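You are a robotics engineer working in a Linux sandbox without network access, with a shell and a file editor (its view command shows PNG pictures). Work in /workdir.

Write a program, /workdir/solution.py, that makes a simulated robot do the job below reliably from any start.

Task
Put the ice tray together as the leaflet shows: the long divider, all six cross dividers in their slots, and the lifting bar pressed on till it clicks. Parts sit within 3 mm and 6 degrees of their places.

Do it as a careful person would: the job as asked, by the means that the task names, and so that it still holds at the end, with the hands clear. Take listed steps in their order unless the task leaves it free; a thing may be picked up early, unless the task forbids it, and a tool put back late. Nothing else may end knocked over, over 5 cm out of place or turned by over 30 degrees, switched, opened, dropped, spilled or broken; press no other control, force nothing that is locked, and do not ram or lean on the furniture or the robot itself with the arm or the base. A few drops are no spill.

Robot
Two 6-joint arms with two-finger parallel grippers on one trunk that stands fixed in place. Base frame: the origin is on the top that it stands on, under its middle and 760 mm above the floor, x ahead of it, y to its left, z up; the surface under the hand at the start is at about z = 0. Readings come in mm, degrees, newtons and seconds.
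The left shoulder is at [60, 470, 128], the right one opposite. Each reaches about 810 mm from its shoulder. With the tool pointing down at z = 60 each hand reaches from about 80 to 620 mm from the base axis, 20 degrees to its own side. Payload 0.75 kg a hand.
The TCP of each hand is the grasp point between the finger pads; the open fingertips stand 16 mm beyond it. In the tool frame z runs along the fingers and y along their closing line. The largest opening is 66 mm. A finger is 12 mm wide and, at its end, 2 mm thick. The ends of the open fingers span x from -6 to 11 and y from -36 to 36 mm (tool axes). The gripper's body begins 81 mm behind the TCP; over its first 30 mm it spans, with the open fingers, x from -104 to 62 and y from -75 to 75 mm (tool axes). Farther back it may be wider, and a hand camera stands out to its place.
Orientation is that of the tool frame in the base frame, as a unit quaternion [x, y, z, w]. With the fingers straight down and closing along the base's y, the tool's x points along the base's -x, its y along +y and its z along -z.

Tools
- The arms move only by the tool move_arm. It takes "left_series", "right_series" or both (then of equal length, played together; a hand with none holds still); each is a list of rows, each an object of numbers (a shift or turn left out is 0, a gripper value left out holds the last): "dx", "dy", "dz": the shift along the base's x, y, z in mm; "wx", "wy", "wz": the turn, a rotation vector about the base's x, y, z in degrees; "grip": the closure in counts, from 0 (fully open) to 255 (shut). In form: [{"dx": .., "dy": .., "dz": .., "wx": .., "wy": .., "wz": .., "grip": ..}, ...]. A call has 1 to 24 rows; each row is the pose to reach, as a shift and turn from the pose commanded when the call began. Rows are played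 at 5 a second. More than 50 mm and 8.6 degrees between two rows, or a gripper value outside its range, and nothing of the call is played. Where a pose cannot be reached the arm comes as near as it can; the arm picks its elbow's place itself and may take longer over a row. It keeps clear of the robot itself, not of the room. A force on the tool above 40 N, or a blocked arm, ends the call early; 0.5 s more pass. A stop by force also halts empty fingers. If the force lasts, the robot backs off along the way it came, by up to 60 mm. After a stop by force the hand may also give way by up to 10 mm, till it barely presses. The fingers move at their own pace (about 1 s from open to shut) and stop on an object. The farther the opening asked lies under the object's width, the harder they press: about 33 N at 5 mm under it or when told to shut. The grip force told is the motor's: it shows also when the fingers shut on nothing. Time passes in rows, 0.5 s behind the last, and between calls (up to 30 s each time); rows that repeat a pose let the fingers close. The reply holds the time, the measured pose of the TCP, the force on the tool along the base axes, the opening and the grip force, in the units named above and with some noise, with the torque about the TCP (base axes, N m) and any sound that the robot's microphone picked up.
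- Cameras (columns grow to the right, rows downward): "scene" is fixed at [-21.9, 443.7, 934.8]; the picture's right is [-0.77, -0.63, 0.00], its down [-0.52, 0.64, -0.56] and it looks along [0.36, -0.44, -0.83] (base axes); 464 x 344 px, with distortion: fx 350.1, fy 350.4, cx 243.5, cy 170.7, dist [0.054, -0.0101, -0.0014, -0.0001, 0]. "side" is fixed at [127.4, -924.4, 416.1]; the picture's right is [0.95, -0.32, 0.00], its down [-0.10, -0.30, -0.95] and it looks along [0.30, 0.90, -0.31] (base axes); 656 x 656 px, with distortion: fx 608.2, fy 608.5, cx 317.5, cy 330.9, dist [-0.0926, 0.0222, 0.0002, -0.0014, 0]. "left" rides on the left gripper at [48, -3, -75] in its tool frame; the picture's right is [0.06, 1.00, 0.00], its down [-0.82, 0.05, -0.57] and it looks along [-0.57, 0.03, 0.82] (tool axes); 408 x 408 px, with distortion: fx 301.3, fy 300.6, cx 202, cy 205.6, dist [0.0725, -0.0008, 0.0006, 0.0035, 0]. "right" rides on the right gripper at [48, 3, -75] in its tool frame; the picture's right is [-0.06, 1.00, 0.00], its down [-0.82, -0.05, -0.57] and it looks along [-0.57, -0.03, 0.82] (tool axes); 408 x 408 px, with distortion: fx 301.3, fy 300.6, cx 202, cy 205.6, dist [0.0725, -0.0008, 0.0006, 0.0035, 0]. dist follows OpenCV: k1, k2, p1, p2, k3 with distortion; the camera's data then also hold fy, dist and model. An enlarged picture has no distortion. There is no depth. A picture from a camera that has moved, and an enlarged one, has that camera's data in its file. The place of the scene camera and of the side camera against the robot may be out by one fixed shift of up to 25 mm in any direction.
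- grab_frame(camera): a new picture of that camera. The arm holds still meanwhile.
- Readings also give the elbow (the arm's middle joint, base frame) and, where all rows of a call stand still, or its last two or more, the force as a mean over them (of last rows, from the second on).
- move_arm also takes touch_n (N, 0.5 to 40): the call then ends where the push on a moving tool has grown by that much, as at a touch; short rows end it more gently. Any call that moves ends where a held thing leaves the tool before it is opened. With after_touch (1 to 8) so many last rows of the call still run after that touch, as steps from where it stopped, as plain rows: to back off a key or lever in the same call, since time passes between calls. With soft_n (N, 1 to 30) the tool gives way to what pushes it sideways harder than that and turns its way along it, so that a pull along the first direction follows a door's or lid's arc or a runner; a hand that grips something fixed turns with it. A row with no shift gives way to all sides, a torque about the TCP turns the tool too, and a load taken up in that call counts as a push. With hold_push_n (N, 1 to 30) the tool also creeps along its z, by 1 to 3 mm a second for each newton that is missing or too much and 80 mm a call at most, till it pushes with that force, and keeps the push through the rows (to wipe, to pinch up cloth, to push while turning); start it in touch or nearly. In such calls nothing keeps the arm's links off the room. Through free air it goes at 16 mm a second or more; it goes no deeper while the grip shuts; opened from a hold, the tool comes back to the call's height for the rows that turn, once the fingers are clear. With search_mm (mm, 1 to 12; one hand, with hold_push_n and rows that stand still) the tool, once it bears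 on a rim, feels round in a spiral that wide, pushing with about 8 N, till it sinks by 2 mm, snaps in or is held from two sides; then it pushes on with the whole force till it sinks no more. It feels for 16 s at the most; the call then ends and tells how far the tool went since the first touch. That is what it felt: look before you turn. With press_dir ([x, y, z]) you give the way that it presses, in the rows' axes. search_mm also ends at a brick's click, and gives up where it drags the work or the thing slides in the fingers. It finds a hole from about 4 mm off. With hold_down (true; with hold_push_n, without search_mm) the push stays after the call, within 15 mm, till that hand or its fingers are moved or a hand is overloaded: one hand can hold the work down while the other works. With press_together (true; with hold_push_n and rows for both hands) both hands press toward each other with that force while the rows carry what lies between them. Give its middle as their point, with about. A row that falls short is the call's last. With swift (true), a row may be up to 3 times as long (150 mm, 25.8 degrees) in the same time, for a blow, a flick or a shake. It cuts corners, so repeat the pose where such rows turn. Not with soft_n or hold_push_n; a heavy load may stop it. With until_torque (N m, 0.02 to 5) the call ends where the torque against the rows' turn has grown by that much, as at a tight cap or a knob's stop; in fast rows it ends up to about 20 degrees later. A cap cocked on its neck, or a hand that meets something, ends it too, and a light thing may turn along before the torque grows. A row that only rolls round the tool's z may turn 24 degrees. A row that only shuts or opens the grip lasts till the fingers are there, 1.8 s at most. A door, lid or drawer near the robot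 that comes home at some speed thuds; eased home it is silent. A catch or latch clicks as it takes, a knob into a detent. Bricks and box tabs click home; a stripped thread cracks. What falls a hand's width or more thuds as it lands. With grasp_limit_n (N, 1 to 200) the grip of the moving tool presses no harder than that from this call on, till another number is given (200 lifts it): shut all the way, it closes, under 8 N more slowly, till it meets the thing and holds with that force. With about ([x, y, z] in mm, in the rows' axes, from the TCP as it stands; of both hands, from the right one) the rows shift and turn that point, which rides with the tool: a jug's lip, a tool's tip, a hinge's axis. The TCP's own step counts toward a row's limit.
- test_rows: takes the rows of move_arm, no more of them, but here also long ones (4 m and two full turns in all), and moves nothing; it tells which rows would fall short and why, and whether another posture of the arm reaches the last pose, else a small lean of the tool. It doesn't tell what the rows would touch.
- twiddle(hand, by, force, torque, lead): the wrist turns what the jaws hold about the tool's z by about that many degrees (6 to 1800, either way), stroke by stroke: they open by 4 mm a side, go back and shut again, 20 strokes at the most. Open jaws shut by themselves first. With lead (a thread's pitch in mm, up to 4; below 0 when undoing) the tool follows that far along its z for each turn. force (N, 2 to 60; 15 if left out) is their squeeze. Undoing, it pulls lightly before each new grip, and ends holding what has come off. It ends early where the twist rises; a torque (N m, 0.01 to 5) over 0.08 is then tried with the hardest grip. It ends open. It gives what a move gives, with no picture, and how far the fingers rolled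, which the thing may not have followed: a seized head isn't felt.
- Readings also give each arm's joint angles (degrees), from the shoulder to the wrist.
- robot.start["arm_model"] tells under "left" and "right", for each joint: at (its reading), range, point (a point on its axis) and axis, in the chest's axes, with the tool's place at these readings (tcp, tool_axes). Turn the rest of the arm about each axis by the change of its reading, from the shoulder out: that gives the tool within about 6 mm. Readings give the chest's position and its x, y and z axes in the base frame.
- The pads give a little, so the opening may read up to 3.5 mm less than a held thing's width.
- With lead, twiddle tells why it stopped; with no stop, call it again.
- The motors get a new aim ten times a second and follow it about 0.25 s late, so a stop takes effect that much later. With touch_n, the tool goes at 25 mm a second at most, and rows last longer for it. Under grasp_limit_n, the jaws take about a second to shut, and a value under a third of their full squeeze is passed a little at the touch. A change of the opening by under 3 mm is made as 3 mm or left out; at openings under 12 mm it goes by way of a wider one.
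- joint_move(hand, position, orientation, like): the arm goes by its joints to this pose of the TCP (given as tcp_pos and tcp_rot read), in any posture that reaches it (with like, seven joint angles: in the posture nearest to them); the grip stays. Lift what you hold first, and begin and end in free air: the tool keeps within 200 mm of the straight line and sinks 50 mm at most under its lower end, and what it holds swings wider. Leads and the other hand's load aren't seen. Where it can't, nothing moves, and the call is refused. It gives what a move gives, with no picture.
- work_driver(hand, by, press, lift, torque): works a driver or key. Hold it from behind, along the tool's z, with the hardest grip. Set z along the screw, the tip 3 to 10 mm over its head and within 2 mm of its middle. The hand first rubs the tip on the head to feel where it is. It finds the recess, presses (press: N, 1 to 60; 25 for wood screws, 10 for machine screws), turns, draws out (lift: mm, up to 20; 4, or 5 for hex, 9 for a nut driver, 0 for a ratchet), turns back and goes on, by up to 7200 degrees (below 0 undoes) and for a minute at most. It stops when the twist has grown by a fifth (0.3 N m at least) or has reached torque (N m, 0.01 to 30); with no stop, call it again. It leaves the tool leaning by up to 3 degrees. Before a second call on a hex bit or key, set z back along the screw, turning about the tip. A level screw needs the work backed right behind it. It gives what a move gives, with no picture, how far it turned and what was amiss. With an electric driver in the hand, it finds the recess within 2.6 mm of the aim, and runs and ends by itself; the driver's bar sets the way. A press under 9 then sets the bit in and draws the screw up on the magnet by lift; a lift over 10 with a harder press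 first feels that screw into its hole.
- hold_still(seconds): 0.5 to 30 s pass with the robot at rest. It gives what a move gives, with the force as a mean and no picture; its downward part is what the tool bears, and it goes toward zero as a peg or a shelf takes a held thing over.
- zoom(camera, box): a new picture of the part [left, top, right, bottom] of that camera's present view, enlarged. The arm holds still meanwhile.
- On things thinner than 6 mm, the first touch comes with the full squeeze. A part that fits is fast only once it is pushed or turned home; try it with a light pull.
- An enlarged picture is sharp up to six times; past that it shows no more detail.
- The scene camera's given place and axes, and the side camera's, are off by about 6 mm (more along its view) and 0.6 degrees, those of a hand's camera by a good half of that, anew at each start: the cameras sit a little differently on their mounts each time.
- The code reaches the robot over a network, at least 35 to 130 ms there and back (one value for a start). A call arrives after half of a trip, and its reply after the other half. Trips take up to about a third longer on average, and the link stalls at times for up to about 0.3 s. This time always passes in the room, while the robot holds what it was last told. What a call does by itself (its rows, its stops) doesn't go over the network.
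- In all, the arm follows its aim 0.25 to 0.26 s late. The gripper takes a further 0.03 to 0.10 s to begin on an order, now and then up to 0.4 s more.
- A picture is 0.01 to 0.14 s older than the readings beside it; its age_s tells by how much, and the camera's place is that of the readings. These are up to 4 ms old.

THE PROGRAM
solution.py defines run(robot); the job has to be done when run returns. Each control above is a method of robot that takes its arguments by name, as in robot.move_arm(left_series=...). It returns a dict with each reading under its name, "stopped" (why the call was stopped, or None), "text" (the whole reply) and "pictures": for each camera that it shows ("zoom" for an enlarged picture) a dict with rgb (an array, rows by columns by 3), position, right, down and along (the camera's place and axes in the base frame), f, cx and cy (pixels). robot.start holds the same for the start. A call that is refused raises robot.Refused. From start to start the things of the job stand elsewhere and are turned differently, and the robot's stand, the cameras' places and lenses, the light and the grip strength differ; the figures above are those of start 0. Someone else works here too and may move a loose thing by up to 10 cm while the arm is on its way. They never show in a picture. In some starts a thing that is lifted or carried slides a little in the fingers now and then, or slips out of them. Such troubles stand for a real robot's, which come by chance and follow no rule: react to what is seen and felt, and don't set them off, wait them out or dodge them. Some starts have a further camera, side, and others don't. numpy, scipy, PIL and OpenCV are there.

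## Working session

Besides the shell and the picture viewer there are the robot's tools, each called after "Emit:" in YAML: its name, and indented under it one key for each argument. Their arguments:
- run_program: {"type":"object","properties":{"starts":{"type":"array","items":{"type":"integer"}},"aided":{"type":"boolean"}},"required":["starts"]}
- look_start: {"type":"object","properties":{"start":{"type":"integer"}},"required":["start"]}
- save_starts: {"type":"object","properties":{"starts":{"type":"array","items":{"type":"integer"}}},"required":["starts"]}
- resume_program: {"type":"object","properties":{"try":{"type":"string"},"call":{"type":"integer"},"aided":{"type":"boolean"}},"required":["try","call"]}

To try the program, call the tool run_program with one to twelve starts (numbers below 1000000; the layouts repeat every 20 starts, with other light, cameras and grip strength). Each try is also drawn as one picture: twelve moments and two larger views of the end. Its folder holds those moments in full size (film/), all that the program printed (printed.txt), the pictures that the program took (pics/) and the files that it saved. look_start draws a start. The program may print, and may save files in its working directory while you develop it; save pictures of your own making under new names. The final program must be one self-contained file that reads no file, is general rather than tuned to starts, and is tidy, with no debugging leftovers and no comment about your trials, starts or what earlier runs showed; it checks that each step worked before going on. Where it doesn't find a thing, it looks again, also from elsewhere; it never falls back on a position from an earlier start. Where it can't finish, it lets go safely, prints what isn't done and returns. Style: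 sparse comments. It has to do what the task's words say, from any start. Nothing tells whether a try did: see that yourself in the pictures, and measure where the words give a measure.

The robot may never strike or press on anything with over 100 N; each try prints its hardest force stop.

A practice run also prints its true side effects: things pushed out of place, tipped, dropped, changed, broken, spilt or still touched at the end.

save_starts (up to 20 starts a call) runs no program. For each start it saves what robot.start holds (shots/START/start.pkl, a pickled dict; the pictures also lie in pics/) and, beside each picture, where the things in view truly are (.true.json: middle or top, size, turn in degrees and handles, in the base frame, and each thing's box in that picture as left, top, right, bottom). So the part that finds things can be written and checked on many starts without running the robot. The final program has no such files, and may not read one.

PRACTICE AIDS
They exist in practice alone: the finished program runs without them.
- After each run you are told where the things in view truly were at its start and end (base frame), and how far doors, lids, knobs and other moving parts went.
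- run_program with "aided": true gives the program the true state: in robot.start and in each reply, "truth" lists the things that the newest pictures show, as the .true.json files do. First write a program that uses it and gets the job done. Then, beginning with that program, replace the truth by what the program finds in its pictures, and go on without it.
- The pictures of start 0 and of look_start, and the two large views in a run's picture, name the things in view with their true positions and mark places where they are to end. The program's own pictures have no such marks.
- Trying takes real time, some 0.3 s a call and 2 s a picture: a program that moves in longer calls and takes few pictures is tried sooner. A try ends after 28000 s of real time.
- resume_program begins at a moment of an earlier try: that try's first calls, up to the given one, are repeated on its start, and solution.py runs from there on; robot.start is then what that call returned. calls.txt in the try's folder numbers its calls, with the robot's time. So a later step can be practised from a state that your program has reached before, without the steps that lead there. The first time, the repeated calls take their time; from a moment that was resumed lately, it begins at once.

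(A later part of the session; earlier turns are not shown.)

```bash
cd /workdir && cat src/c_vision.py src/d_belief.py
```

```text
# ---------------------------------------------------------------- pictures

class Node:
    """A frame that rides on its parent and may carry a shape."""
    depth_error = 0.0  # how much more than usual one picture may misjudge its distance

    def __init__(self, T=np.eye(4), parent=None, shape=None, name=""):
        self.T, self.parent, self.shape, self.name = np.array(T), parent, shape, name

    def world(self):
        return self.T if self.parent is None else self.parent.world() @ self.T

    def rides_on(self, node):
        return self is node or (self.parent is not None and self.parent.rides_on(node))

    def attach(self, parent):
        T = self.world()
        self.parent, self.T = parent, T if parent is None else inv(parent.world()) @ T

    def motion(self, frame):
        """How a nudge moves this node, as a twist of the given frame."""
        return adjoint(inv(frame) @ self.world())

    def nudge(self, step):
        self.T = self.T @ twist(step)


def ramp(x, a, b):
    return np.clip((x - a) / (b - a), 0, 1)


def sample(image, uv):
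    """Bilinear look-up at an array of pixel positions with shape (n, m, 2)."""
    uv = uv.astype(np.float32)
    return cv2.remap(image, uv[..., 0], uv[..., 1], cv2.INTER_LINEAR, borderMode=cv2.BORDER_REPLICATE)


def camera_pose(picture):
    u, _, vt = np.linalg.svd(np.array([picture[k] for k in ("right", "down", "along")], float).T)
    return pose(picture["position"], u @ vt)


class View:
    """An undistorted picture with its colour classes and edge maps."""
    BINS = 12

    def __init__(self, picture, camera):
        self.camera, self.rgb = camera, np.asarray(picture["rgb"])
        self.f, self.centre = picture["f"], np.array([picture["cx"], picture["cy"]]) - 0.5
        self.size = np.array(self.rgb.shape[1::-1])
        image = self.rgb.astype(np.float32)
        self.log = np.log(cv2.GaussianBlur(image, (0, 0), 0.7) + 15)
        r, g, b = cv2.split(np.log(cv2.GaussianBlur(image, (0, 0), 1.0) + 8))
        warm, cool = r - g, b - g
        blue = ramp(cool, -0.08, -0.01) * ramp(cool - warm, -0.04, 0.06)
        hue = (np.exp(warm) - 1) / np.maximum(np.exp(warm) - np.exp(cool), 1e-3)
        red = ramp(warm, 0.25, 0.4) * ramp(hue, 0.64, 0.76)
        wood = ramp(warm, 0.05, 0.14) * ramp(-cool, 0.1, 0.2) * (1 - red)
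        lit = ramp(np.maximum(np.maximum(r, g), b), 3.7, 4.1)
        green = ramp(-warm, 0.0, 0.08) * (1 - blue)
        pale = (1 - green) * (1 - blue) * (1 - red) * (1 - 0.8 * ramp(warm - cool, 0.5, 0.7)) * lit
        self.colours = [pale, blue, red, wood, np.ones_like(lit)]
        self.near = [cv2.dilate(c, np.ones((5, 5), np.uint8)) for c in self.colours]
        self.near[RED] *= cv2.dilate(1 - red, np.ones((5, 5), np.uint8))
        self._distances = {}

    def eye(self):
        return self.camera.world()[:3, 3]

    def project(self, points):
        P = apply(inv(self.camera.world()), points)
        return P[..., :2] / np.maximum(P[..., 2:], 1.0) * self.f + self.centre, P[..., 2]

    def shows(self, uv, depth, margin=3):
        return np.all((uv >= margin) & (uv < self.size - 1 - margin), axis=-1) & (depth > 15)

    def distances(self, colour):
        """Per direction, the distance to the nearest edge that borders on this colour."""
        if colour not in self._distances:
            smooth = cv2.GaussianBlur(self.log, (0, 0), 0.7)
            gx, gy = cv2.Sobel(smooth, -1, 1, 0) / 8, cv2.Sobel(smooth, -1, 0, 1) / 8
            xx, xy, yy = (gx * gx).sum(2), (gx * gy).sum(2), (gy * gy).sum(2)
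            angle, size = 0.5 * np.arctan2(2 * xy, xx - yy), np.sqrt(xx + yy)
            grid = np.dstack(np.meshgrid(np.arange(self.size[0]), np.arange(self.size[1])))
            step = np.dstack([np.cos(angle), np.sin(angle)])
            ridge = (size >= sample(size, grid + step)) & (size >= sample(size, grid - step))
            ridge &= (size > max(0.03, 3 * np.median(size))) & (self.near[colour] > 0.4)
            maps = []
            for k in range(self.BINS):
                own = ridge & (np.abs(wrap(angle - k * np.pi / self.BINS, np.pi)) < 0.27)
                maps.append(np.minimum(cv2.distanceTransform((~own).astype(np.uint8), cv2.DIST_L2, 3), 99))
            self._distances[colour] = np.array(maps)
        return self._distances[colour]

    def rectangles(self, colour, patch, area, masks, count=3):
        """The likeliest level patches (length, width, height) of this colour within area, as poses on the table."""
        pitch, (x0, x1, y0, y1), (*size, height) = 4.0, area, patch
        xs, ys = (np.arange(a - 160, b + 160, pitch) for a, b in ((x0, x1), (y0, y1)))
        points = np.dstack(np.meshgrid(xs, ys, [height], indexing="ij"))
        uv, depth = self.project(points)
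        seen = self.shows(uv, depth)
        seen[seen] = ~hidden(self.eye(), 1.3 * points[seen] - 0.3 * self.eye(), masks)
        plan = (sample(self.colours[colour], uv) * 2 - 1) * seen
        reach = int(np.hypot(*size) / 2 / pitch) + 5
        grid = np.dstack(np.mgrid[-reach:reach + 1, -reach:reach + 1]) * pitch
        yaws, scores = np.arange(0, 180, 5), []
        for yaw in yaws:
            out = (np.abs(grid @ rot(Z * yaw)[:2, :2]) - np.array(size) / 2).max(2)
            inside, ring = out < 0, (out > 2) & (out < 16)
            kernel = inside / inside.sum() - 0.8 * ring / ring.sum()
            scores.append(cv2.filter2D(plan.astype(np.float32), -1, kernel, borderType=cv2.BORDER_CONSTANT))
        scores = np.array(scores) * ((xs >= x0) & (xs <= x1))[:, None] * ((ys >= y0) & (ys <= y1))
        found = []
        for _ in range(count):
            k, i, j = np.unravel_index(scores.argmax(), scores.shape)
            if scores[k, i, j] < 0.3:
                break
            found.append(flat(xs[i], ys[j], yaws[k]))
            near = np.hypot(*np.meshgrid(xs - xs[i], ys - ys[j], indexing="ij")) < 25
            scores[(np.abs(wrap(yaws - yaws[k], 180)) < 25)[:, None, None] & near] = 0
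        return found


def clearance(points, bodies):
    """About how far these points keep from the solids of the bodies."""
    gaps = [np.inf]
    for body in bodies:
        planes = body.shape.solids
        gaps.append((planes[..., :3] @ apply(inv(body.world()), points).T + planes[..., 3:]).max(1).min())
    return min(gaps)


def hidden(eye, points, bodies):
    """Which points lie behind a solid of these bodies."""
    result = np.zeros(len(points), bool)
    for body in bodies if len(points) else ():
        back, planes = inv(body.world()), body.shape.solids
        c, P = apply(back, eye).astype(np.float32), apply(back, points).astype(np.float32)
        start = planes[..., :3] @ c + planes[..., 3] + 0.08
        rate = ((P - c) @ planes[..., :3].reshape(-1, 3).T).reshape(len(P), -1, 6)
        t = -start / np.where(np.abs(rate) < 1e-6, np.float32(1e-6), rate)
        enter = np.maximum(np.where(rate < 0, t, 0).max(2), 0)
        leave = np.minimum(np.where(rate >= 0, t, 1).min(2), 1)
        result |= (enter < leave).any(1)
    return result


class Sight:
    """The edge and face points of one body that one view should show."""

    def __init__(self, view, body, scene, count=300):
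        self.view, self.body = view, body
        shape, T, eye = body.shape, body.world(), view.eye()
        edges = shape.edges[shape.owner]
        tangent = unit(edges[:, 3:6] - edges[:, :3])
        side = unit(np.cross(tangent, shape.points - apply(inv(T), eye))) * np.sign(edges[:, 6:7])
        P = shape.points + side * np.abs(edges[:, 6:7])
        uv, depth = view.project(apply(T, P))
        step = norm(view.project(apply(T, P + 0.1 * tangent))[0] - uv, axis=1) * 10
        keep = np.flatnonzero(view.shows(uv, depth) & ((side * edges[:, 7:10]).sum(1) >= edges[:, 10])
                              & (step * shape.span > 0.7) & (step * depth > 0.25 * view.f))
        keep = keep[::max(1, len(keep) // (3 * count))]
        keep = keep[~hidden(eye, apply(T, P[keep]), scene)]
        if len(keep) > count:
            keep = keep[np.linspace(0, len(keep) - 1, count).astype(int)]
        self.P, self.tangent, self.colour = P[keep], tangent[keep], edges[keep, 11].astype(int)
        self.extent = np.clip(shape.span[keep], 1.5, 4.5).sum()
        facing = (unit(apply(inv(T), eye) - shape.skin[:, :3]) * shape.skin[:, 4:]).sum(1) > 0.25
        skin = shape.skin[facing & view.shows(*view.project(apply(T, shape.skin[:, :3])))]
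        self.skin = skin[~hidden(eye, apply(T, skin[:, :3]), scene)]

    def pixels(self):
        T = self.body.world()
        uv = self.view.project(apply(T, self.P))[0]
        d = unit(self.view.project(apply(T, self.P + 0.1 * self.tangent))[0] - uv)
        return uv, np.c_[-d[:, 1], d[:, 0]]

    def jacobian(self, node, P):
        """Pixel shift of body points per mm and degree of the node's own axes."""
        C, T, W = self.view.camera.world(), node.world(), apply(self.body.world(), P)
        Q = apply(inv(C), W)
        D = np.zeros((len(W), 2, 3))
        D[:, 0, 0] = D[:, 1, 1] = 1
        D[:, :, 2] = -Q[:, :2] / Q[:, 2:]
        D = D * (self.view.f / Q[:, 2])[:, None, None] @ C[:3, :3].T
        return np.dstack([D @ T[:3, :3], RAD * np.cross((W - T[:3, 3])[:, None], D) @ T[:3, :3]])

    def peaks(self, reach):
        """Offsets and weights of the picture's edges along each point's normal."""
        uv, normal = self.pixels()
        offsets = np.arange(-reach - 1, reach + 1.1, 0.5)
        line = uv[:, None] + offsets[None, :, None] * normal[:, None]
        side = np.c_[normal[:, 1], -normal[:, 0]][:, None] * 1.2
        profile = sum(sample(self.view.log, line + k * side) for k in (-1, 0, 1)) / 3
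        size = norm(profile[:, 2:] - profile[:, :-2], axis=2)
        a, b, c = size[:, :-2], size[:, 1:-1], size[:, 2:]
        at = offsets[2:-2] + 0.25 * (a - c) / np.minimum(a - 2 * b + c, -1e-9)
        weight = np.where((b >= a) & (b > c) & (b > 0.02), b * b / (b * b + 0.06 ** 2), 0)
        line = line[:, 2:-2]
        for colour in np.unique(self.colour):
            own = self.colour == colour
            least = 0.05 if colour == RED else 0.25
            weight[own] *= least + (1 - least) * sample(self.view.near[colour], line[own])
        return np.clip(at, -reach - 1, reach + 1), weight * self.view.shows(line, np.array(99), 1)

    def borne_out(self):
        """For each expected edge point, how well the picture has an edge there."""
        at, weight = self.peaks(2)
        return (ramp(weight, 0.1, 0.4) * ramp(-np.abs(at), -1.6, -0.7)).max(1)

    def filled(self):
        """For each expected face point, how well the picture has its colour there."""
        uv = self.view.project(apply(self.body.world(), self.skin[:, :3]))[0]
        return sample(self.view.colours[int(self.skin[0, 3])], uv[None])[0] if len(uv) else np.zeros(0)


class Fit:
    """Moves a node till the edges of the bodies on it lie on those of the pictures."""

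    def __init__(self, views, node, bodies, scene, spread):
        self.views, self.node, self.bodies, self.scene = views, node, bodies, scene
        self.prior, self.spread, self.firmness = node.T.copy(), spread, np.linalg.inv(spread)
        self.information, self.pull = np.zeros((6, 6)), np.zeros(6)

    def sights(self, count):
        found = [Sight(view, body, self.scene, count) for view in self.views for body in self.bodies]
        return [s for s in found if len(s.P) >= 4]

    def offset(self):
        return untwist(inv(self.prior) @ self.node.T)

    def search(self, seed, rounds=8, draws=1000):
        """Narrows a cloud of guesses down on the best match, from far off."""
        random, spread = np.random.default_rng(seed), self.spread
        for turn in range(rounds):
            if turn % 3 == 0:
                sights = self.sights(max(50, 240 // len(self.bodies)))
            if not sights:
                break
            steps = random.standard_normal((draws, 6)) @ np.linalg.cholesky(spread).T
            steps[0] = 0
            score, total, widest = np.zeros(draws), 0, 0
            for s in sights:
                uv, normal = s.pixels()
                moves = self.moves(s, s.P, steps)
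                width = np.clip(0.4 * np.median((moves[:100] * normal).sum(2).std(0)), 1.2, 12)
                ij = np.clip(uv + moves + 0.5, 0, s.view.size - 1).astype(int)
                bins = np.round(np.arctan2(normal[:, 1], normal[:, 0]) / np.pi * View.BINS).astype(int) % View.BINS
                for colour in np.unique(s.colour):
                    own = s.colour == colour
                    d = s.view.distances(colour)[bins[own], ij[:, own, 1], ij[:, own, 0]]
                    score += (1 / (1 + (d / width) ** 2)).sum(1)
                if len(s.skin) > 3:
                    P = s.skin[::1 + len(s.skin) // 60, :3]
                    at = s.view.project(apply(s.body.world(), P))[0] + self.moves(s, P, steps)
                    score += sample(s.view.colours[int(s.skin[0, 3])], at).mean(1) * 0.5 * len(uv)
                total, widest = total + len(uv), max(widest, width)
            away = self.offset() + steps
            score = score / total - 0.004 * (away @ self.firmness * away).sum(1)
            best = steps[np.argsort(-score)[:draws // 25]]
            weights = np.linspace(1, 0.1, len(best)) ** 2
            spread = 1.3 * np.cov(best.T, aweights=weights) + 0.08 * spread
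            self.node.nudge(np.average(best, 0, weights))
            if widest < 1.3 and turn:
                break

    def moves(self, sight, P, steps):
        return (steps @ sight.jacobian(self.node, P).reshape(-1, 6).T).reshape(len(steps), -1, 2)

    def refine(self, widths=(3, 2, 2, 1.3, 1, 0.8, 0.7, 0.7)):
        """Pulls the edges home; returns how well the pictures bear the bodies out, from 0 to 1."""
        for turn, width in enumerate(widths):
            if turn % 4 == 0:
                sights = self.sights(max(120, 400 // len(self.bodies)))
            H, g = np.zeros((6, 6)), np.zeros(6)
            # neighbouring points share their errors, so many count for less than their number
            share = min(0.5, 70 / max(1, sum(len(s.P) for s in sights)))
            for s in sights:
                at, weight = s.peaks(int(2.5 * width + 1))
                weight = weight * np.exp(-0.5 * (at / width) ** 2)
                total = weight.sum(1)
                residual = (weight * at).sum(1) / np.maximum(total, 1e-9)
                w = total / (total + 0.25) * share / (0.5 * width) ** 2
                J = (s.jacobian(self.node, s.P) * s.pixels()[1][:, :, None]).sum(1)
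                H, g = H + J.T @ (J * w[:, None]), g + J.T @ (w * residual)
            step = np.linalg.solve(H + self.firmness, g - self.firmness @ self.offset())
            self.node.nudge(step)
            self.information, self.pull = H, g - H @ step
        if not sights:
            return 0.0
        edges = np.concatenate([s.borne_out() for s in sights])
        faces = np.concatenate([s.filled() for s in sights])
        filled = ramp(faces.mean(), 0.2, 0.7) if len(faces) > 8 else 1
        return edges.mean() * (1 + filled) / 2 * ramp(sum(s.extent for s in sights), 15, 60)


# ---------------------------------------------------------------- belief

class Belief:
    """A Kalman filter over the poses of the things, the camera mounts and the joints' offsets."""

    def __init__(self):
        self.nodes, self.covariance, self.scene = [], np.zeros((0, 0)), []

    def block(self, node):
        if node not in self.nodes:
            self.nodes.append(node)
            self.covariance = np.pad(self.covariance, (0, 6))
        k = 6 * self.nodes.index(node)
        return slice(k, k + 6)

    def doubt(self, node, sigma):
        k = self.block(node)
        self.covariance[k, k] += np.diag(np.square(sigma))

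    def reset(self, node, sigma):
        k = self.block(node)
        self.covariance[k], self.covariance[:, k] = 0, 0
        self.doubt(node, sigma)

    def relation(self, node, other):
        """How nudges of all nodes move the one node against the other."""
        signs = [int(node.rides_on(n)) - int(other.rides_on(n)) for n in self.nodes]
        return np.hstack([sign * n.motion(node.world()) if sign else np.zeros((6, 6))
                          for sign, n in zip(signs, self.nodes)])

    def spread(self, node, other):
        H = self.relation(node, other)
        return H @ self.covariance @ H.T

    def match(self, views, node, bodies, good=0.8, tries=3, slack=0.0):
        """The best fit of the bodies in the pictures: its quality, the node's pose and the fit."""
        spread = 2 * self.spread(node, views[0].camera) + np.diag(np.square(np.array([1, 1, 1, .3, .3, .3]) + slack))
        scene = self.scene + [b for b in bodies if b not in self.scene]
        prior, best = node.T, (-1.0, node.T, None)
        for seed in range(tries + 1):
            fit = Fit(views, node, bodies, scene, spread)
            if seed:
                fit.search(seed)
            quality, away = fit.refine(), fit.offset()
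            quality -= 0.004 * min(away @ fit.firmness @ away, 100)
            if quality > best[0]:
                best = quality, node.T, fit
            node.T = prior
            if seed and best[0] > good:
                break
        return best

    def accept(self, T, fit):
        """Takes a fit in as a measurement of its node against the camera."""
        node, view = fit.node, fit.views[0]
        noise = np.linalg.inv(fit.information + 1e-4 * np.eye(6))
        seen = untwist(inv(node.T) @ T) + noise @ fit.pull
        ray = np.r_[apply(inv(node.world()), view.eye()), 0, 0, 0]
        ray = 0.002 * ray + node.depth_error * unit(ray)
        noise = noise + np.diag([0.15, 0.15, 0.15, 0.1, 0.1, 0.1]) ** 2 + np.outer(ray, ray)
        H = self.relation(node, view.camera)
        gain = np.linalg.solve(H @ self.covariance @ H.T + noise, H @ self.covariance).T
        for n, step in zip(self.nodes, (gain @ seen).reshape(-1, 6)):
            n.nudge(step)
        rest = np.eye(len(gain)) - gain @ H
        self.covariance = rest @ self.covariance @ rest.T + gain @ noise @ gain.T

    def measure(self, view, node, bodies=None, slack=None):
        """Updates the node from a picture; slack is how far it may have been shifted unnoticed."""
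        bodies = bodies or [node]
        best = self.match([view], node, bodies, 0.8 if len(bodies) > 1 else 0.87)
        if best[0] < 0.62 and slack is not None:
            wider = self.match([view], node, bodies, tries=5, slack=slack)
            if wider[0] > max(0.6, best[0] + 0.1):
                best = wider
                self.doubt(node, slack)
        if best[0] >= 0.5:
            self.accept(*best[1:])
        return best[0] >= 0.5
```

```bash
cd /workdir && cat src/e_arm.py src/f_scene.py
```

```text
# ---------------------------------------------------------------- arms

JOINTS = [0, 1, 3, 4, 5, 6]
KEYS = ("dx", "dy", "dz", "wx", "wy", "wz")


class Trouble(Exception):
    pass


class Chain(Node):
    """An arm's joints; as a node it stands at the tool, and a nudge changes the joints' offsets."""

    def __init__(self, model, chest):
        super().__init__()
        self.home = np.array(model["at"])[JOINTS]
        self.limits = np.array(model["range"])[JOINTS]
        self.points = np.array(model["point"])[JOINTS] + chest
        self.axes = unit(np.array(model["axis"])[JOINTS])
        u, _, vt = np.linalg.svd(np.array(model["tool_axes"]).T)
        self.rest = pose(np.array(model["tcp"]) + chest, u @ vt)
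        self.q, self.offsets = self.home.copy(), np.zeros(6)

    def links(self, q):
        """The tool's pose, and a point and the axis of each joint."""
        R, p, points, axes = np.eye(3), np.zeros(3), [], []
        for point, axis, angle in zip(self.points, self.axes, q - self.home):
            points.append(R @ point + p)
            axes.append(R @ axis)
            R = R @ rot(axis * angle)
            p = points[-1] - R @ point
        return pose(p, R) @ self.rest, np.array(points), np.array(axes)

    def forward(self, q):
        return self.links(q)[0]

    def jacobian(self, q):
        T, points, axes = self.links(q)
        return T, np.vstack([np.cross(axes, T[:3, 3] - points).T * RAD, axes.T])

    def solve(self, T, q):
        q = np.array(q, float)
        for _ in range(40):
            now, J = self.jacobian(q)
            error = np.r_[T[:3, 3] - now[:3, 3], rotvec(T[:3, :3] @ now[:3, :3].T)]
            if np.abs(error).max() < 0.01:
                return q
            step = np.linalg.solve(J.T @ J + 1e-4 * np.eye(6), J.T @ error)
            q += step * min(1.0, 25 / np.abs(step).max())
        return None

    def reach(self, T, margin=5.0):
        """The readings at which the tool truly has this pose, elbow up; None if they are out of range."""
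        wrist = apply(T @ inv(self.rest), self.points[4]) - self.points[0]
        turn = wrap(heading(wrist) - heading(self.points[4] - self.points[0]))
        q = np.array([self.home[0] + turn * self.axes[0, 2], 0, 90, 0, 80, 0])
        q[5] = heading(self.forward(q)[:3, :3].T @ T[:3, 0]) * np.sign(self.axes[5] @ self.rest[:3, 2])
        q = self.solve(T, q)
        if q is None or norm(wrist[:2]) < 130:
            return None
        q = wrap(q - self.offsets)
        return q if self.allows(q, margin) else None

    def allows(self, q, margin):
        inside = np.all(q >= self.limits[:, 0] + margin) and np.all(q <= self.limits[:, 1] - margin)
        return inside and min(q[2], q[4]) > 8 + margin

    def motion(self, frame):
        T, J = self.jacobian(self.q + self.offsets)
        return adjoint(inv(frame) @ pose(T[:3, 3])) @ J

    def nudge(self, step):
        self.offsets = self.offsets + step
        self.T = self.forward(self.q + self.offsets)


class Arm:
    """Moves by the joints, each commanded past its goal by what its friction holds back."""
    LAG = np.array([[-0.17, -1.8, -0.9, -0.15, -0.25, -0.2], [0.17, -0.3, 0.0, 0.15, 0.3, 0.2]])
    STILL = np.array([0.07, 0.1, 0.15, 0.2, 0.2, 0.25])

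    def __init__(self, robot, side, belief):
        self.robot, self.side, self.belief = robot, side, belief
        self.tool = Chain(robot.start["arm_model"][side], np.array(robot.start["chest position"]))
        self.jaws = Node(parent=self.tool)
        self.fingers = [Node(parent=self.jaws, shape=finger_shape(k)) for k in (1, -1)]
        self.bodies = self.fingers + [Node(parent=self.tool, shape=palm_shape())]
        self.read(robot.start)
        self.lens = robot.start["pictures"][side]
        self.camera = Node(inv(self.tool.T) @ camera_pose(self.lens), self.tool)
        self.command, self.in_step, self.lags, self.heard = self.tool.q.copy(), False, [], ""
        belief.scene += self.bodies
        belief.reset(self.tool, [1.3, 1.0, 1.3, 2.5, 2.5, 3.0])
        belief.reset(self.camera, [3, 3, 3, 0.35, 0.35, 0.35])

    def read(self, reply):
        side, tool = self.side, self.tool
        T = pose(reply[side + "_tcp_pos"], Rotation.from_quat(reply[side + "_tcp_rot"]).as_matrix())
        told = np.array(reply[side + "_joint angles"])[JOINTS]
        q = tool.solve(T, told)
        q = told if q is None or np.abs(q - told).max() > 1 else q
        travel = np.abs(q - tool.q).max()
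        tool.q = q
        tool.nudge(0)
        if travel > 0.4:
            self.belief.doubt(tool, [min(0.25, 0.03 + 0.005 * travel)] * 6)
        self.reply, self.gap, self.force = reply, reply[side + "_finger_gap"], np.array(reply[side + "_contact_force"])
        for finger, k in zip(self.fingers, (1, -1)):
            finger.T = pose(Y * k * self.gap / 2)

    def lag(self, q):
        """Command minus reading for each joint near q, when it has run down and when it has run up."""
        total, weight = 0.02 * self.LAG, np.full((2, 6), 0.02)
        for age, (at, way, lag) in enumerate(self.lags[::-1]):
            w = np.array([way < 0, way > 0]) * np.exp(-0.5 * (norm((at - q)[1:3]) / 12) ** 2) * 0.97 ** age
            total, weight = total + w * lag, weight + w
        return total / weight

    def play(self, commands, grip=None):
        """Runs through these joint commands."""
        path = [self.command]
        for q in commands:
            step = untwist(inv(self.tool.forward(path[-1])) @ self.tool.forward(q))
            path += list(np.linspace(path[-1], q, 2 + int(max(norm(step[:3]) / 45, norm(step[3:]) / 7.8)))[1:])
        for k in range(1, len(path), 24):
            start, rows = self.tool.forward(self.command), []
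            for T in map(self.tool.forward, path[k:k + 24]):
                step = np.r_[T[:3, 3] - start[:3, 3], rotvec(T[:3, :3] @ start[:3, :3].T)]
                rows.append(dict(zip(KEYS, map(float, step)), **({} if grip is None else {"grip": grip})))
            self.command = path[k:k + 24][-1]
            self.check(self.robot.move_arm(**{self.side + "_series": rows}))

    def check(self, reply):
        self.read(reply)
        self.in_step &= not reply["stopped"]
        self.heard += str(reply.get("heard", ""))
        if reply["stopped"]:
            self.command = self.tool.q + self.lag(self.tool.q).mean(0)
            raise Trouble(f"the {self.side} arm was stopped ({reply['stopped']})")

    def resume(self):
        """In free air: makes the command known again after a stop."""
        if not self.in_step:
            T, self.in_step = self.tool.forward(self.command), True
            self.check(self.robot.joint_move(hand=self.side, position=T[:3, 3].tolist(),
                                             orientation=Rotation.from_matrix(T[:3, :3]).as_quat().tolist(),
                                             like=np.insert(self.command, 2, 0).tolist()))

    def line(self, goal, speed):
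        """Readings along a straight way of the tool, eased at both ends."""
        tool, start = self.tool, self.tool.q
        first, last = tool.forward(start)[:3, 3], tool.forward(goal)[:3, 3]
        poses = [tool.forward(q) for q in np.linspace(start, goal, 9)]
        turn = 8 * max(norm(untwist(inv(a) @ b)[3:]) for a, b in zip(poses, poses[1:]))
        count = 1 + int(max(norm(last - first) / (0.2 * speed), turn / 7.5))
        times = np.arange(count + 1) / count
        if count > 3:
            times = np.r_[0, 0.35 / count, times[1:-1], 1 - 0.35 / count, 1]
        plain = start + np.outer(times, goal - start)
        path = [tool.solve(pose(first + (last - first) * t, tool.forward(q)[:3, :3]), q) for t, q in zip(times, plain)]
        return np.array(path) if all(q is not None and tool.allows(q, 1.0) for q in path) else plain

    def follow(self, path, free=True):
        path = np.array(path)
        moving = np.ptp(path, axis=0) > self.STILL
        path[:, ~moving] = path[0, ~moving]
        ways = np.sign(np.diff(path, axis=0))
        lags = np.array([self.lag(q) for q in path])
        commands = path + lags.mean(1) + np.vstack([ways[:1], ways]) * (lags[:, 1] - lags[:, 0]) / 2
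        self.play(commands)
        if free and norm(self.tool.forward(self.tool.q)[:3, 3] - self.tool.forward(path[-1])[:3, 3]) > 30:
            self.command, self.in_step = self.tool.q + self.lag(self.tool.q).mean(0), False
            raise Trouble(f"the {self.side} arm fell short")
        if free and norm(self.force) > 24:
            raise Trouble(f"the {self.side} hand met something")
        if free and self.in_step and norm(self.force) < 15:
            way = ways[-1]
            origin = np.where(way > 0, path.min(0), path.max(0))
            moved = (self.tool.q - origin) * way > 2 * self.STILL
            stuck = ~moved & ((path[-1] - origin) * way > 4 * self.STILL)
            self.lags.append((self.tool.q, way * (moved | stuck), self.command - self.tool.q + 0.3 * way * stuck))

    def angles(self, T):
        q = self.tool.reach(T, 2.0)
        if q is None:
            raise Trouble(f"the {self.side} arm cannot reach its next pose")
        return q

    def go(self, T, speed=160.0, free=True):
        self.follow(self.line(self.angles(T), speed), free)

    def retreat(self, T):
        """Draws back to T, or up by the shoulder where T is out of reach."""
        q = self.tool.reach(T, 2.0)
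        self.follow(self.line(self.tool.q - [0, 12, 0, 0, 0, 0] if q is None else q, 60), free=False)

    def wiggle(self, first, last, radius, turns):
        """Circles on its way from one pose to another, so that an edge finds its slot."""
        path = [self.tool.q]
        for t in np.linspace(0, 1, 6 * turns + 1)[1:]:
            offset = rot(Z * 360 * turns * t) @ X * radius * min(1, 5 * t, 5 * (1 - t))
            path.append(self.angles(pose(offset) @ first @ twist(t * untwist(inv(first) @ last))))
        self.follow(path, free=False)

    def settle(self, T, tolerance=1.2, rounds=5):
        """Goes to T in free air and corrects by the readings."""
        for _ in range(rounds):
            self.go(T, 60)
            error = self.tool.T[:3, 3] - T[:3, 3]
            if norm(error * [1, 1, 0.5]) < tolerance and norm(untwist(inv(T) @ self.tool.T)[3:]) < 0.8:
                break

    def feel(self):
        """Rocks the joints a little to learn their friction here."""
        q = self.tool.q
        if not any(norm((at - q)[1:3]) < 10 and way[1] < 0 and way[2] for at, way, _ in self.lags):
            for k in (1, 0):
                self.follow(self.line(q + k * np.array([1, -3, -2.5, 1.5, 2, 1.5]), 60))

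    def open(self, width):
        self.play([self.command], grip=int(np.clip(round((66.1 - width) / 0.26), 0, 255)))

    def shut(self, width):
        """Grips a thing of this width."""
        self.play([self.command], grip=255)
        self.play([self.command] * 2)
        log("gap", self.gap, width, self.reply[self.side + "_grip_force"])
        if not max(1.0, width - 3.5) < self.gap < width + 2.5:
            raise Trouble(f"the {self.side} hand did not get the grip it meant")

    def look(self, points=None):
        """A picture from the hand's camera, enlarged on these points."""
        height, width = self.lens["rgb"].shape[:2]
        box = [0, 0, width, height]
        if points is not None:
            P = apply(inv(self.camera.world()), points)
            uv = P[:, :2] / np.maximum(P[:, 2:], 1) * self.lens["f"] + [self.lens["cx"], self.lens["cy"]]
            side = int(np.clip(np.ptp(uv, axis=0).max() * 1.1 + 14, 80, min(width, height)))
            corner = np.clip((uv.min(0) + uv.max(0) - side) / 2, 0, [width - side, height - side]).astype(int)
            box = [int(v) for v in (*corner, *(corner + side))]
        reply = self.robot.zoom(camera=self.side, box=box)
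        self.heard += str(reply.get("heard", ""))
        return View(reply["pictures"]["zoom"], self.camera)

    def viewpoint(self, target, distance, azimuth, slope, off=18):
        """The tool's pose for looking at target along this azimuth, slope degrees from straight down."""
        R = rot(Z * azimuth) @ rot(Y * (off - slope)) @ DOWN
        back = rot(Z * azimuth) @ rot(-Y * slope) @ Z
        return pose(np.asarray(target) + distance * back - R @ self.camera.T[:3, 3], R)


# ---------------------------------------------------------------- the things

TURNED = flat(0, 0, 180)
PAD = 3.2  # the middle of the finger pads lies this far along the tool's x
TIP = 16.0


def corners(T, low, high):
    return apply(T, np.stack(np.meshgrid(*zip(low, high)), -1).reshape(-1, 3))


def back(T, distance):
    return T @ pose(-Z * distance)


def hull(tool, *gaps):
    """Points on the gripper's body and on its fingers at these openings."""
    points = [corners(tool, (-104, -75, -111), (62, 75, -81))]
    for z, gap in itertools.product((TIP - 3, 8, 0, -10, -25, -40), gaps):
        wide, thick = 5 + 0.225 * (TIP - z), 1.8 + 0.325 * (TIP - z)
        across = np.outer([1, -1], [gap / 2, gap / 2 + thick]).ravel()
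        points.append(apply(tool, list(itertools.product(PAD + np.linspace(-wide, wide, 5), across, [z]))))
    return np.vstack(points)


class Thing(Node):
    """Something on the table, with its size and the patch of colour that it shows from above."""

    def __init__(self, name, shape, size, colour, patch):
        super().__init__(shape=shape, name=name)
        self.size, self.colour, self.patch = np.array(size, float), colour, patch

    def outline(self):
        return corners(self.world(), self.size * [-0.5, -0.5, 0], self.size * [0.5, 0.5, 1])

    def middle(self):
        return apply(self.world(), Z * self.size[2] / 2)

    def covers(self, point):
        return np.all(np.abs(apply(inv(self.world()), point))[:2] < self.size[:2] / 2)


class Part(Thing):
    """A piece to be fitted.

    It is carried by its faces, at x = hold with the fingertips at z = tip; lying flat, it is taken
    by its edges at one of the pairs (x, height) in edges. It meets the tray entry above its place.
    """

    def __init__(self, name, shape, size, colour, patch, hold, tip, edges, entry):
        super().__init__(name, shape, size, colour, patch)
        self.hold, self.tip, self.edges, self.entry = hold, tip, edges, entry
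        self.flip = pose(Z * edges[0][1], rot(X * 180))
        self.place, self.home, self.grasp, self.lost, self.tried = np.eye(4), None, None, False, []

    def face_grasps(self):
        G = pose((PAD - self.hold, 0, self.tip + TIP), DOWN)
        return [Grasp(turn @ G, self.size[1], self.size[2] - self.tip) for turn in (np.eye(4), TURNED)]

    def inverted(self, grasp):
        return Grasp(self.flip @ grasp.T, grasp.width, grasp.depth)

    def edge_grasps(self):
        half, grasps = self.size[1] / 2, []
        for rank, (x, height) in enumerate(self.edges):
            for a, b, c in itertools.product((1, -1), repeat=3):
                R = np.array([np.cross(b * Z, c * Y), b * Z, c * Y]).T
                tip = np.array([a * x, c * min(half, 3), height / 2])
                G = pose(tip - R @ (PAD, 0, TIP), R)
                grasps += [Grasp(G, height, half + min(half, 3), rank + 1), Grasp(G, height, half + min(half, 3), rank + 4, 7)]
        return grasps


class Grasp:
    """The tool's pose in a part's frame, the width between the fingers and how deep they reach."""

    def __init__(self, T, width, depth, rank=0, play=13):
        self.T, self.width, self.depth, self.rank, self.opening = T, width, depth, rank, width + play
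        self.upside_down, closing = T[2, 2] > 0.5, np.abs(T[:3, 1])
        self.free = np.r_[1 - closing, closing]  # the ways in which the part can slide between the pads


class Scene:
    """What stands on the table, and the ways of looking at it."""

    def __init__(self, robot):
        self.belief = Belief()
        self.arms = self.left, self.right = [Arm(robot, side, self.belief) for side in ("left", "right")]
        self.tray = Thing("tray", tray_shape(), (246, 102, 36), PALE, (243, 99, 34))
        self.rack = Thing("rack", rack_shape(), (240, 120, 22), WOOD, (240, 120, 10))
        self.board = Thing("board", board_shape(), (260, 120, 22), WOOD, (260, 120, 10))
        self.fixtures = [self.board, self.rack, self.tray]
        self.long = Part("long divider", long_shape(), (239, 3, 42), PALE, (239, 34, 10), 0, 17,
                         [(34, 34), (68, 34), (99, 34), (115, 42)], 32)
        self.crosses = [Part(f"cross divider {k + 1}", cross_shape(), (95, 3, 47.7), BLUE, (95, 44, 15),
                             19.2, 25.7, [(33, 47.7)], 34) for k in range(6)]
        self.bar = Part("lifting bar", bar_shape(), (216, 12, 36), RED, (86, 20, 20), 0, 19,
                        [(34, 36), (58, 10), (78, 10), (100, 10)], 20)
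        self.parts = [self.long] + self.crosses + [self.bar]
        self.long.parent, self.long.T = self.board, flat(0, 30, 0, 10)
        for cross, x in zip(self.crosses, RACK_SLOTS):
            cross.parent, cross.T = self.rack, flat(x, 0, 90, 10)
        for part in self.parts[:-1]:
            part.home = part.parent, part.T
        self.bar.depth_error = 5.0

    def other(self, arm):
        return self.left if arm is self.right else self.right

    def held(self, arm):
        return next((part for part in self.parts if part.parent is arm.tool), None)

    def load(self, thing):
        """A thing and the parts that stand in it."""
        return [thing] + [part for part in self.parts if part.parent is thing]

    def marks(self, thing):
        """What a thing is known by; parts in the rack or the board may lean, and are left out."""
        return self.load(thing) if thing is self.tray else [thing]

    def obstacles(self, part):
        return [b for b in self.belief.scene if b is not part and isinstance(b, Thing)]

    def leeway(self, part, points):
        """How far these points keep from the table and from all things but this part."""
        return min(clearance(points, self.obstacles(part)), points[:, 2].min())

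    def show(self, things, present=True):
        self.belief.scene = [b for b in self.belief.scene if b not in things] + things * present

    def see(self, view, thing):
        """Updates the tray, the rack or the board from a picture."""
        self.belief.doubt(thing, [0.5, 0.5, 0, 0, 0, 0.2])
        return self.belief.measure(view, thing, self.marks(thing), np.array([10, 10, 0, 0, 0, 4]))

    def see_nearest(self, view, point):
        """Ties a picture to the nearest known thing, which steadies the camera's pose."""
        known = [t for t in self.fixtures if t in self.belief.scene]
        return known and self.see(view, min(known, key=lambda t: norm(t.middle() - point)))

    def snapshot(self, view, point):
        """Fixes a picture in the room, so that it stays good when the hand moves on."""
        self.see_nearest(view, point)
        view.camera = Node(view.camera.world())
        return view

    def look_down(self, point, azimuth=0):
        """An overview from a free hand above this point."""
        arm = self.left if point[1] > 0 else self.right
        arm = self.other(arm) if self.held(arm) else arm
        for turn, slope in itertools.product((0, 35, 70), (20, 38)):
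            place = arm.viewpoint((point[0], point[1], 0), 420, azimuth + turn * (1 if arm is self.right else -1), slope, 20)
            if arm.tool.reach(place) is not None and self.apart(arm, place):
                arm.go(place)
                arm.open(66)
                return arm, arm.look()
        return arm, None

    def apart(self, arm, place):
        return norm(back(place, 80)[:3, 3] - back(self.other(arm).tool.T, 80)[:3, 3]) > 250

    def places(self, first):
        """Where to look for a thing: at first, from two sides, and then all over the table."""
        spots = sorted(([290, y] for y in (-300, -150, 0, 150, 300)), key=lambda p: norm(p - first[:2]))
        return [(first, 0), (first, 40)] + [(spot, 0) for spot in spots]

    def area(self, point):
        return max(point[0] - 190, 90), min(point[0] + 190, 480), point[1] - 190, point[1] + 190

    def find(self, thing, first):
        """Looks for the tray, the rack or the board."""
        belief, last, known = self.belief, thing.T, thing in self.belief.scene
        bodies, found = self.marks(thing) if known else self.load(thing), [(0.0, last)]
        for point, azimuth in self.places(first):
            _, view = self.look_down(point, azimuth)
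            if view is None:
                continue
            for guess in view.rectangles(thing.colour, thing.patch, self.area(point), self.left.bodies + self.right.bodies):
                turns = sorted((guess, guess @ TURNED), key=lambda T: -T[:3, 0] @ last[:3, 0])
                for thing.T in turns if thing is self.board and not known else turns[:1]:
                    belief.reset(thing, [7, 7, 0.3, 0.05, 0.05, 3])
                    found.append(belief.match([view], thing, bodies, tries=2) + (thing.T,))
                quality, *best = max(found, key=lambda f: f[0])
                if quality > 0.72:
                    thing.T = best[2]
                    belief.accept(*best[:2])
                    return self.show(self.load(thing))
        quality, T, *_ = max(found, key=lambda f: f[0])
        if quality < 0.55:
            thing.T = last
            raise Trouble(f"the {thing.name} is not to be seen")
        thing.T = flat(T[0, 3], T[1, 3], heading(T[:3, 0]))
        self.show(self.load(thing))

    def locate(self, part):
        """Looks for a loose part: in its holder, in its slot, or lying anywhere."""
        first = part.middle()
        part.attach(None)
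        self.show([part], False)
        slots = [holder.world() @ T for holder, T in [(self.tray, part.place)] + [part.home] * bool(part.home)]
        guesses = [([raised(T, z) for z in (0, 12, 26)], [4, 0.7, 4, 3, 5, 1])
                   for T in slots if norm(T[:2, 3] - first[:2]) < 70]
        masks = [b for b in self.belief.scene if getattr(b, "colour", part.colour) == part.colour]
        masks += [self.bar] * (part is self.long and self.bar in self.belief.scene)
        patches, found = [], [(0.0, pose(first))]
        for point, azimuth in self.places(first):
            arm, view = self.look_down(point, azimuth)
            if view is None:
                continue
            self.snapshot(view, np.r_[point[:2], 0])
            for patch in view.rectangles(part.colour, part.patch, self.area(point), masks, 2):
                if all(norm(patch[:2, 3] - p[:2, 3]) > 15 or abs(patch[:2, 0] @ p[:2, 1]) > 0.17 for p in patches):
                    patches.append(patch)
                    guesses.append(([raised(patch, part.patch[2]) @ pose(R=rot(X * roll)) @ pose(-Z * 0.55 * part.size[2])
                                     for roll in (0, 70, -70, 110, -110)], [6, 7, 7, 10, 8, 3]))
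            while guesses and found[-1][0] < 0.7:
                found.append(self.inspect(arm, part, *guesses.pop(0), view))
            if found[-1][0] >= 0.7:
                break
        quality, part.T = max(found, key=lambda f: f[0])
        if quality < 0.43:
            part.T = found[0][1]
            raise Trouble(f"the {part.name} is not to be seen")
        part.lost = False
        self.belief.reset(part, [2, 2, 2, 3, 1.5, 1])
        self.show([part])

    def inspect(self, arm, part, poses, sigma, overview):
        """Tries these poses of the part on two close pictures; gives the best quality and pose."""
        part.T, places, views = poses[0], {}, [overview]
        centre = part.middle()
        for turn in range(0, 360, 15):
            place = arm.viewpoint(centre, 290, heading(part.T[:3, 0]) + turn, 36, 24)
            q = arm.tool.reach(place)
            if q is not None and abs(q[5]) < 135 and q[2] < 140 and self.apart(arm, place):
                places[turn] = place
        pair = max(itertools.combinations(places, 2), default=places,
                   key=lambda p: min(abs(wrap(p[0] - p[1])), 110) - sum(abs(abs(wrap(a, 180)) - 25) for a in p) / 4)
        for turn in pair:
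            arm.go(places[turn])
            views.append(self.snapshot(arm.look(), centre))
        return self.best_pose(part, poses, sigma, views)

    def best_pose(self, part, poses, sigma, views):
        def rated(T, sigma):
            part.T = T
            self.belief.reset(part, sigma)
            quality, T, _ = self.belief.match(views, part, [part], tries=2)
            return quality - 0.35 * ramp(-self.leeway(part, apply(T, part.shape.points[::5])), 2.5, 5), T

        found = [rated(T, sigma) for T in poses]
        # a part looks much the same upside down, or shifted along its length
        for change in (part.flip, pose(X * part.size[0] / 7), pose(-X * part.size[0] / 7), part.flip):
            quality, T = max(found, key=lambda f: f[0])
            if 0.3 < quality < 0.85:
                found.append(rated(T @ change, [5, 2, 3, 5, 2, 2]))
        log("inspect", [round(float(f[0]), 2) for f in found], *[(T[:3, 3], T[:3, 2] * 10) for _, T in [max(found, key=lambda f: f[0])]])
        return max(found, key=lambda f: f[0])

    def tray_outline(self):
        return corners(self.tray.world(), (-130, -55, 0), (130, 55, 60))

    def watch_from(self, arm):
        """Sets a hand where its camera sees the tray askew, clear of the other hand."""
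        T, sign = self.tray.world(), 1 if arm is self.right else -1
        azimuths = sorted(sign * np.arange(45, 101, 5),
                          key=lambda a: abs(a - 70 * sign) / 200 - abs(np.sin(2 * RAD * (a - heading(T[:3, 0])))))
        places = [arm.viewpoint(apply(T, (0, 0, 35)), 390, azimuth, 53, 21) for azimuth in azimuths]
        places = [place for place in places if arm.tool.reach(place) is not None]
        if not places:
            raise Trouble("there is no place to watch the tray from")
        if norm(untwist(inv(arm.tool.T) @ places[0])) > 35:
            arm.go(places[0])
        if arm.gap < 60 and not self.held(arm):
            arm.open(66)

    def check_tray(self, arm):
        """Makes sure where the tray stands."""
        self.watch_from(arm)
        if not self.see(arm.look(self.tray_outline()), self.tray):
            self.watch_from(self.other(arm))
            self.find(self.tray, self.tray.middle())
            self.watch_from(arm)
            self.see(arm.look(self.tray_outline()), self.tray)

    def survey(self):
        for arm in self.arms:
            arm.resume()
            self.belief.measure(arm.look(), arm.jaws, arm.fingers)
        self.find(self.board, np.array([280, -310]))
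        self.find(self.rack, np.array([280, 270]))
        self.find(self.tray, np.array([300, 0]))
        self.bar.T = self.board.world()
        self.locate(self.bar)
```

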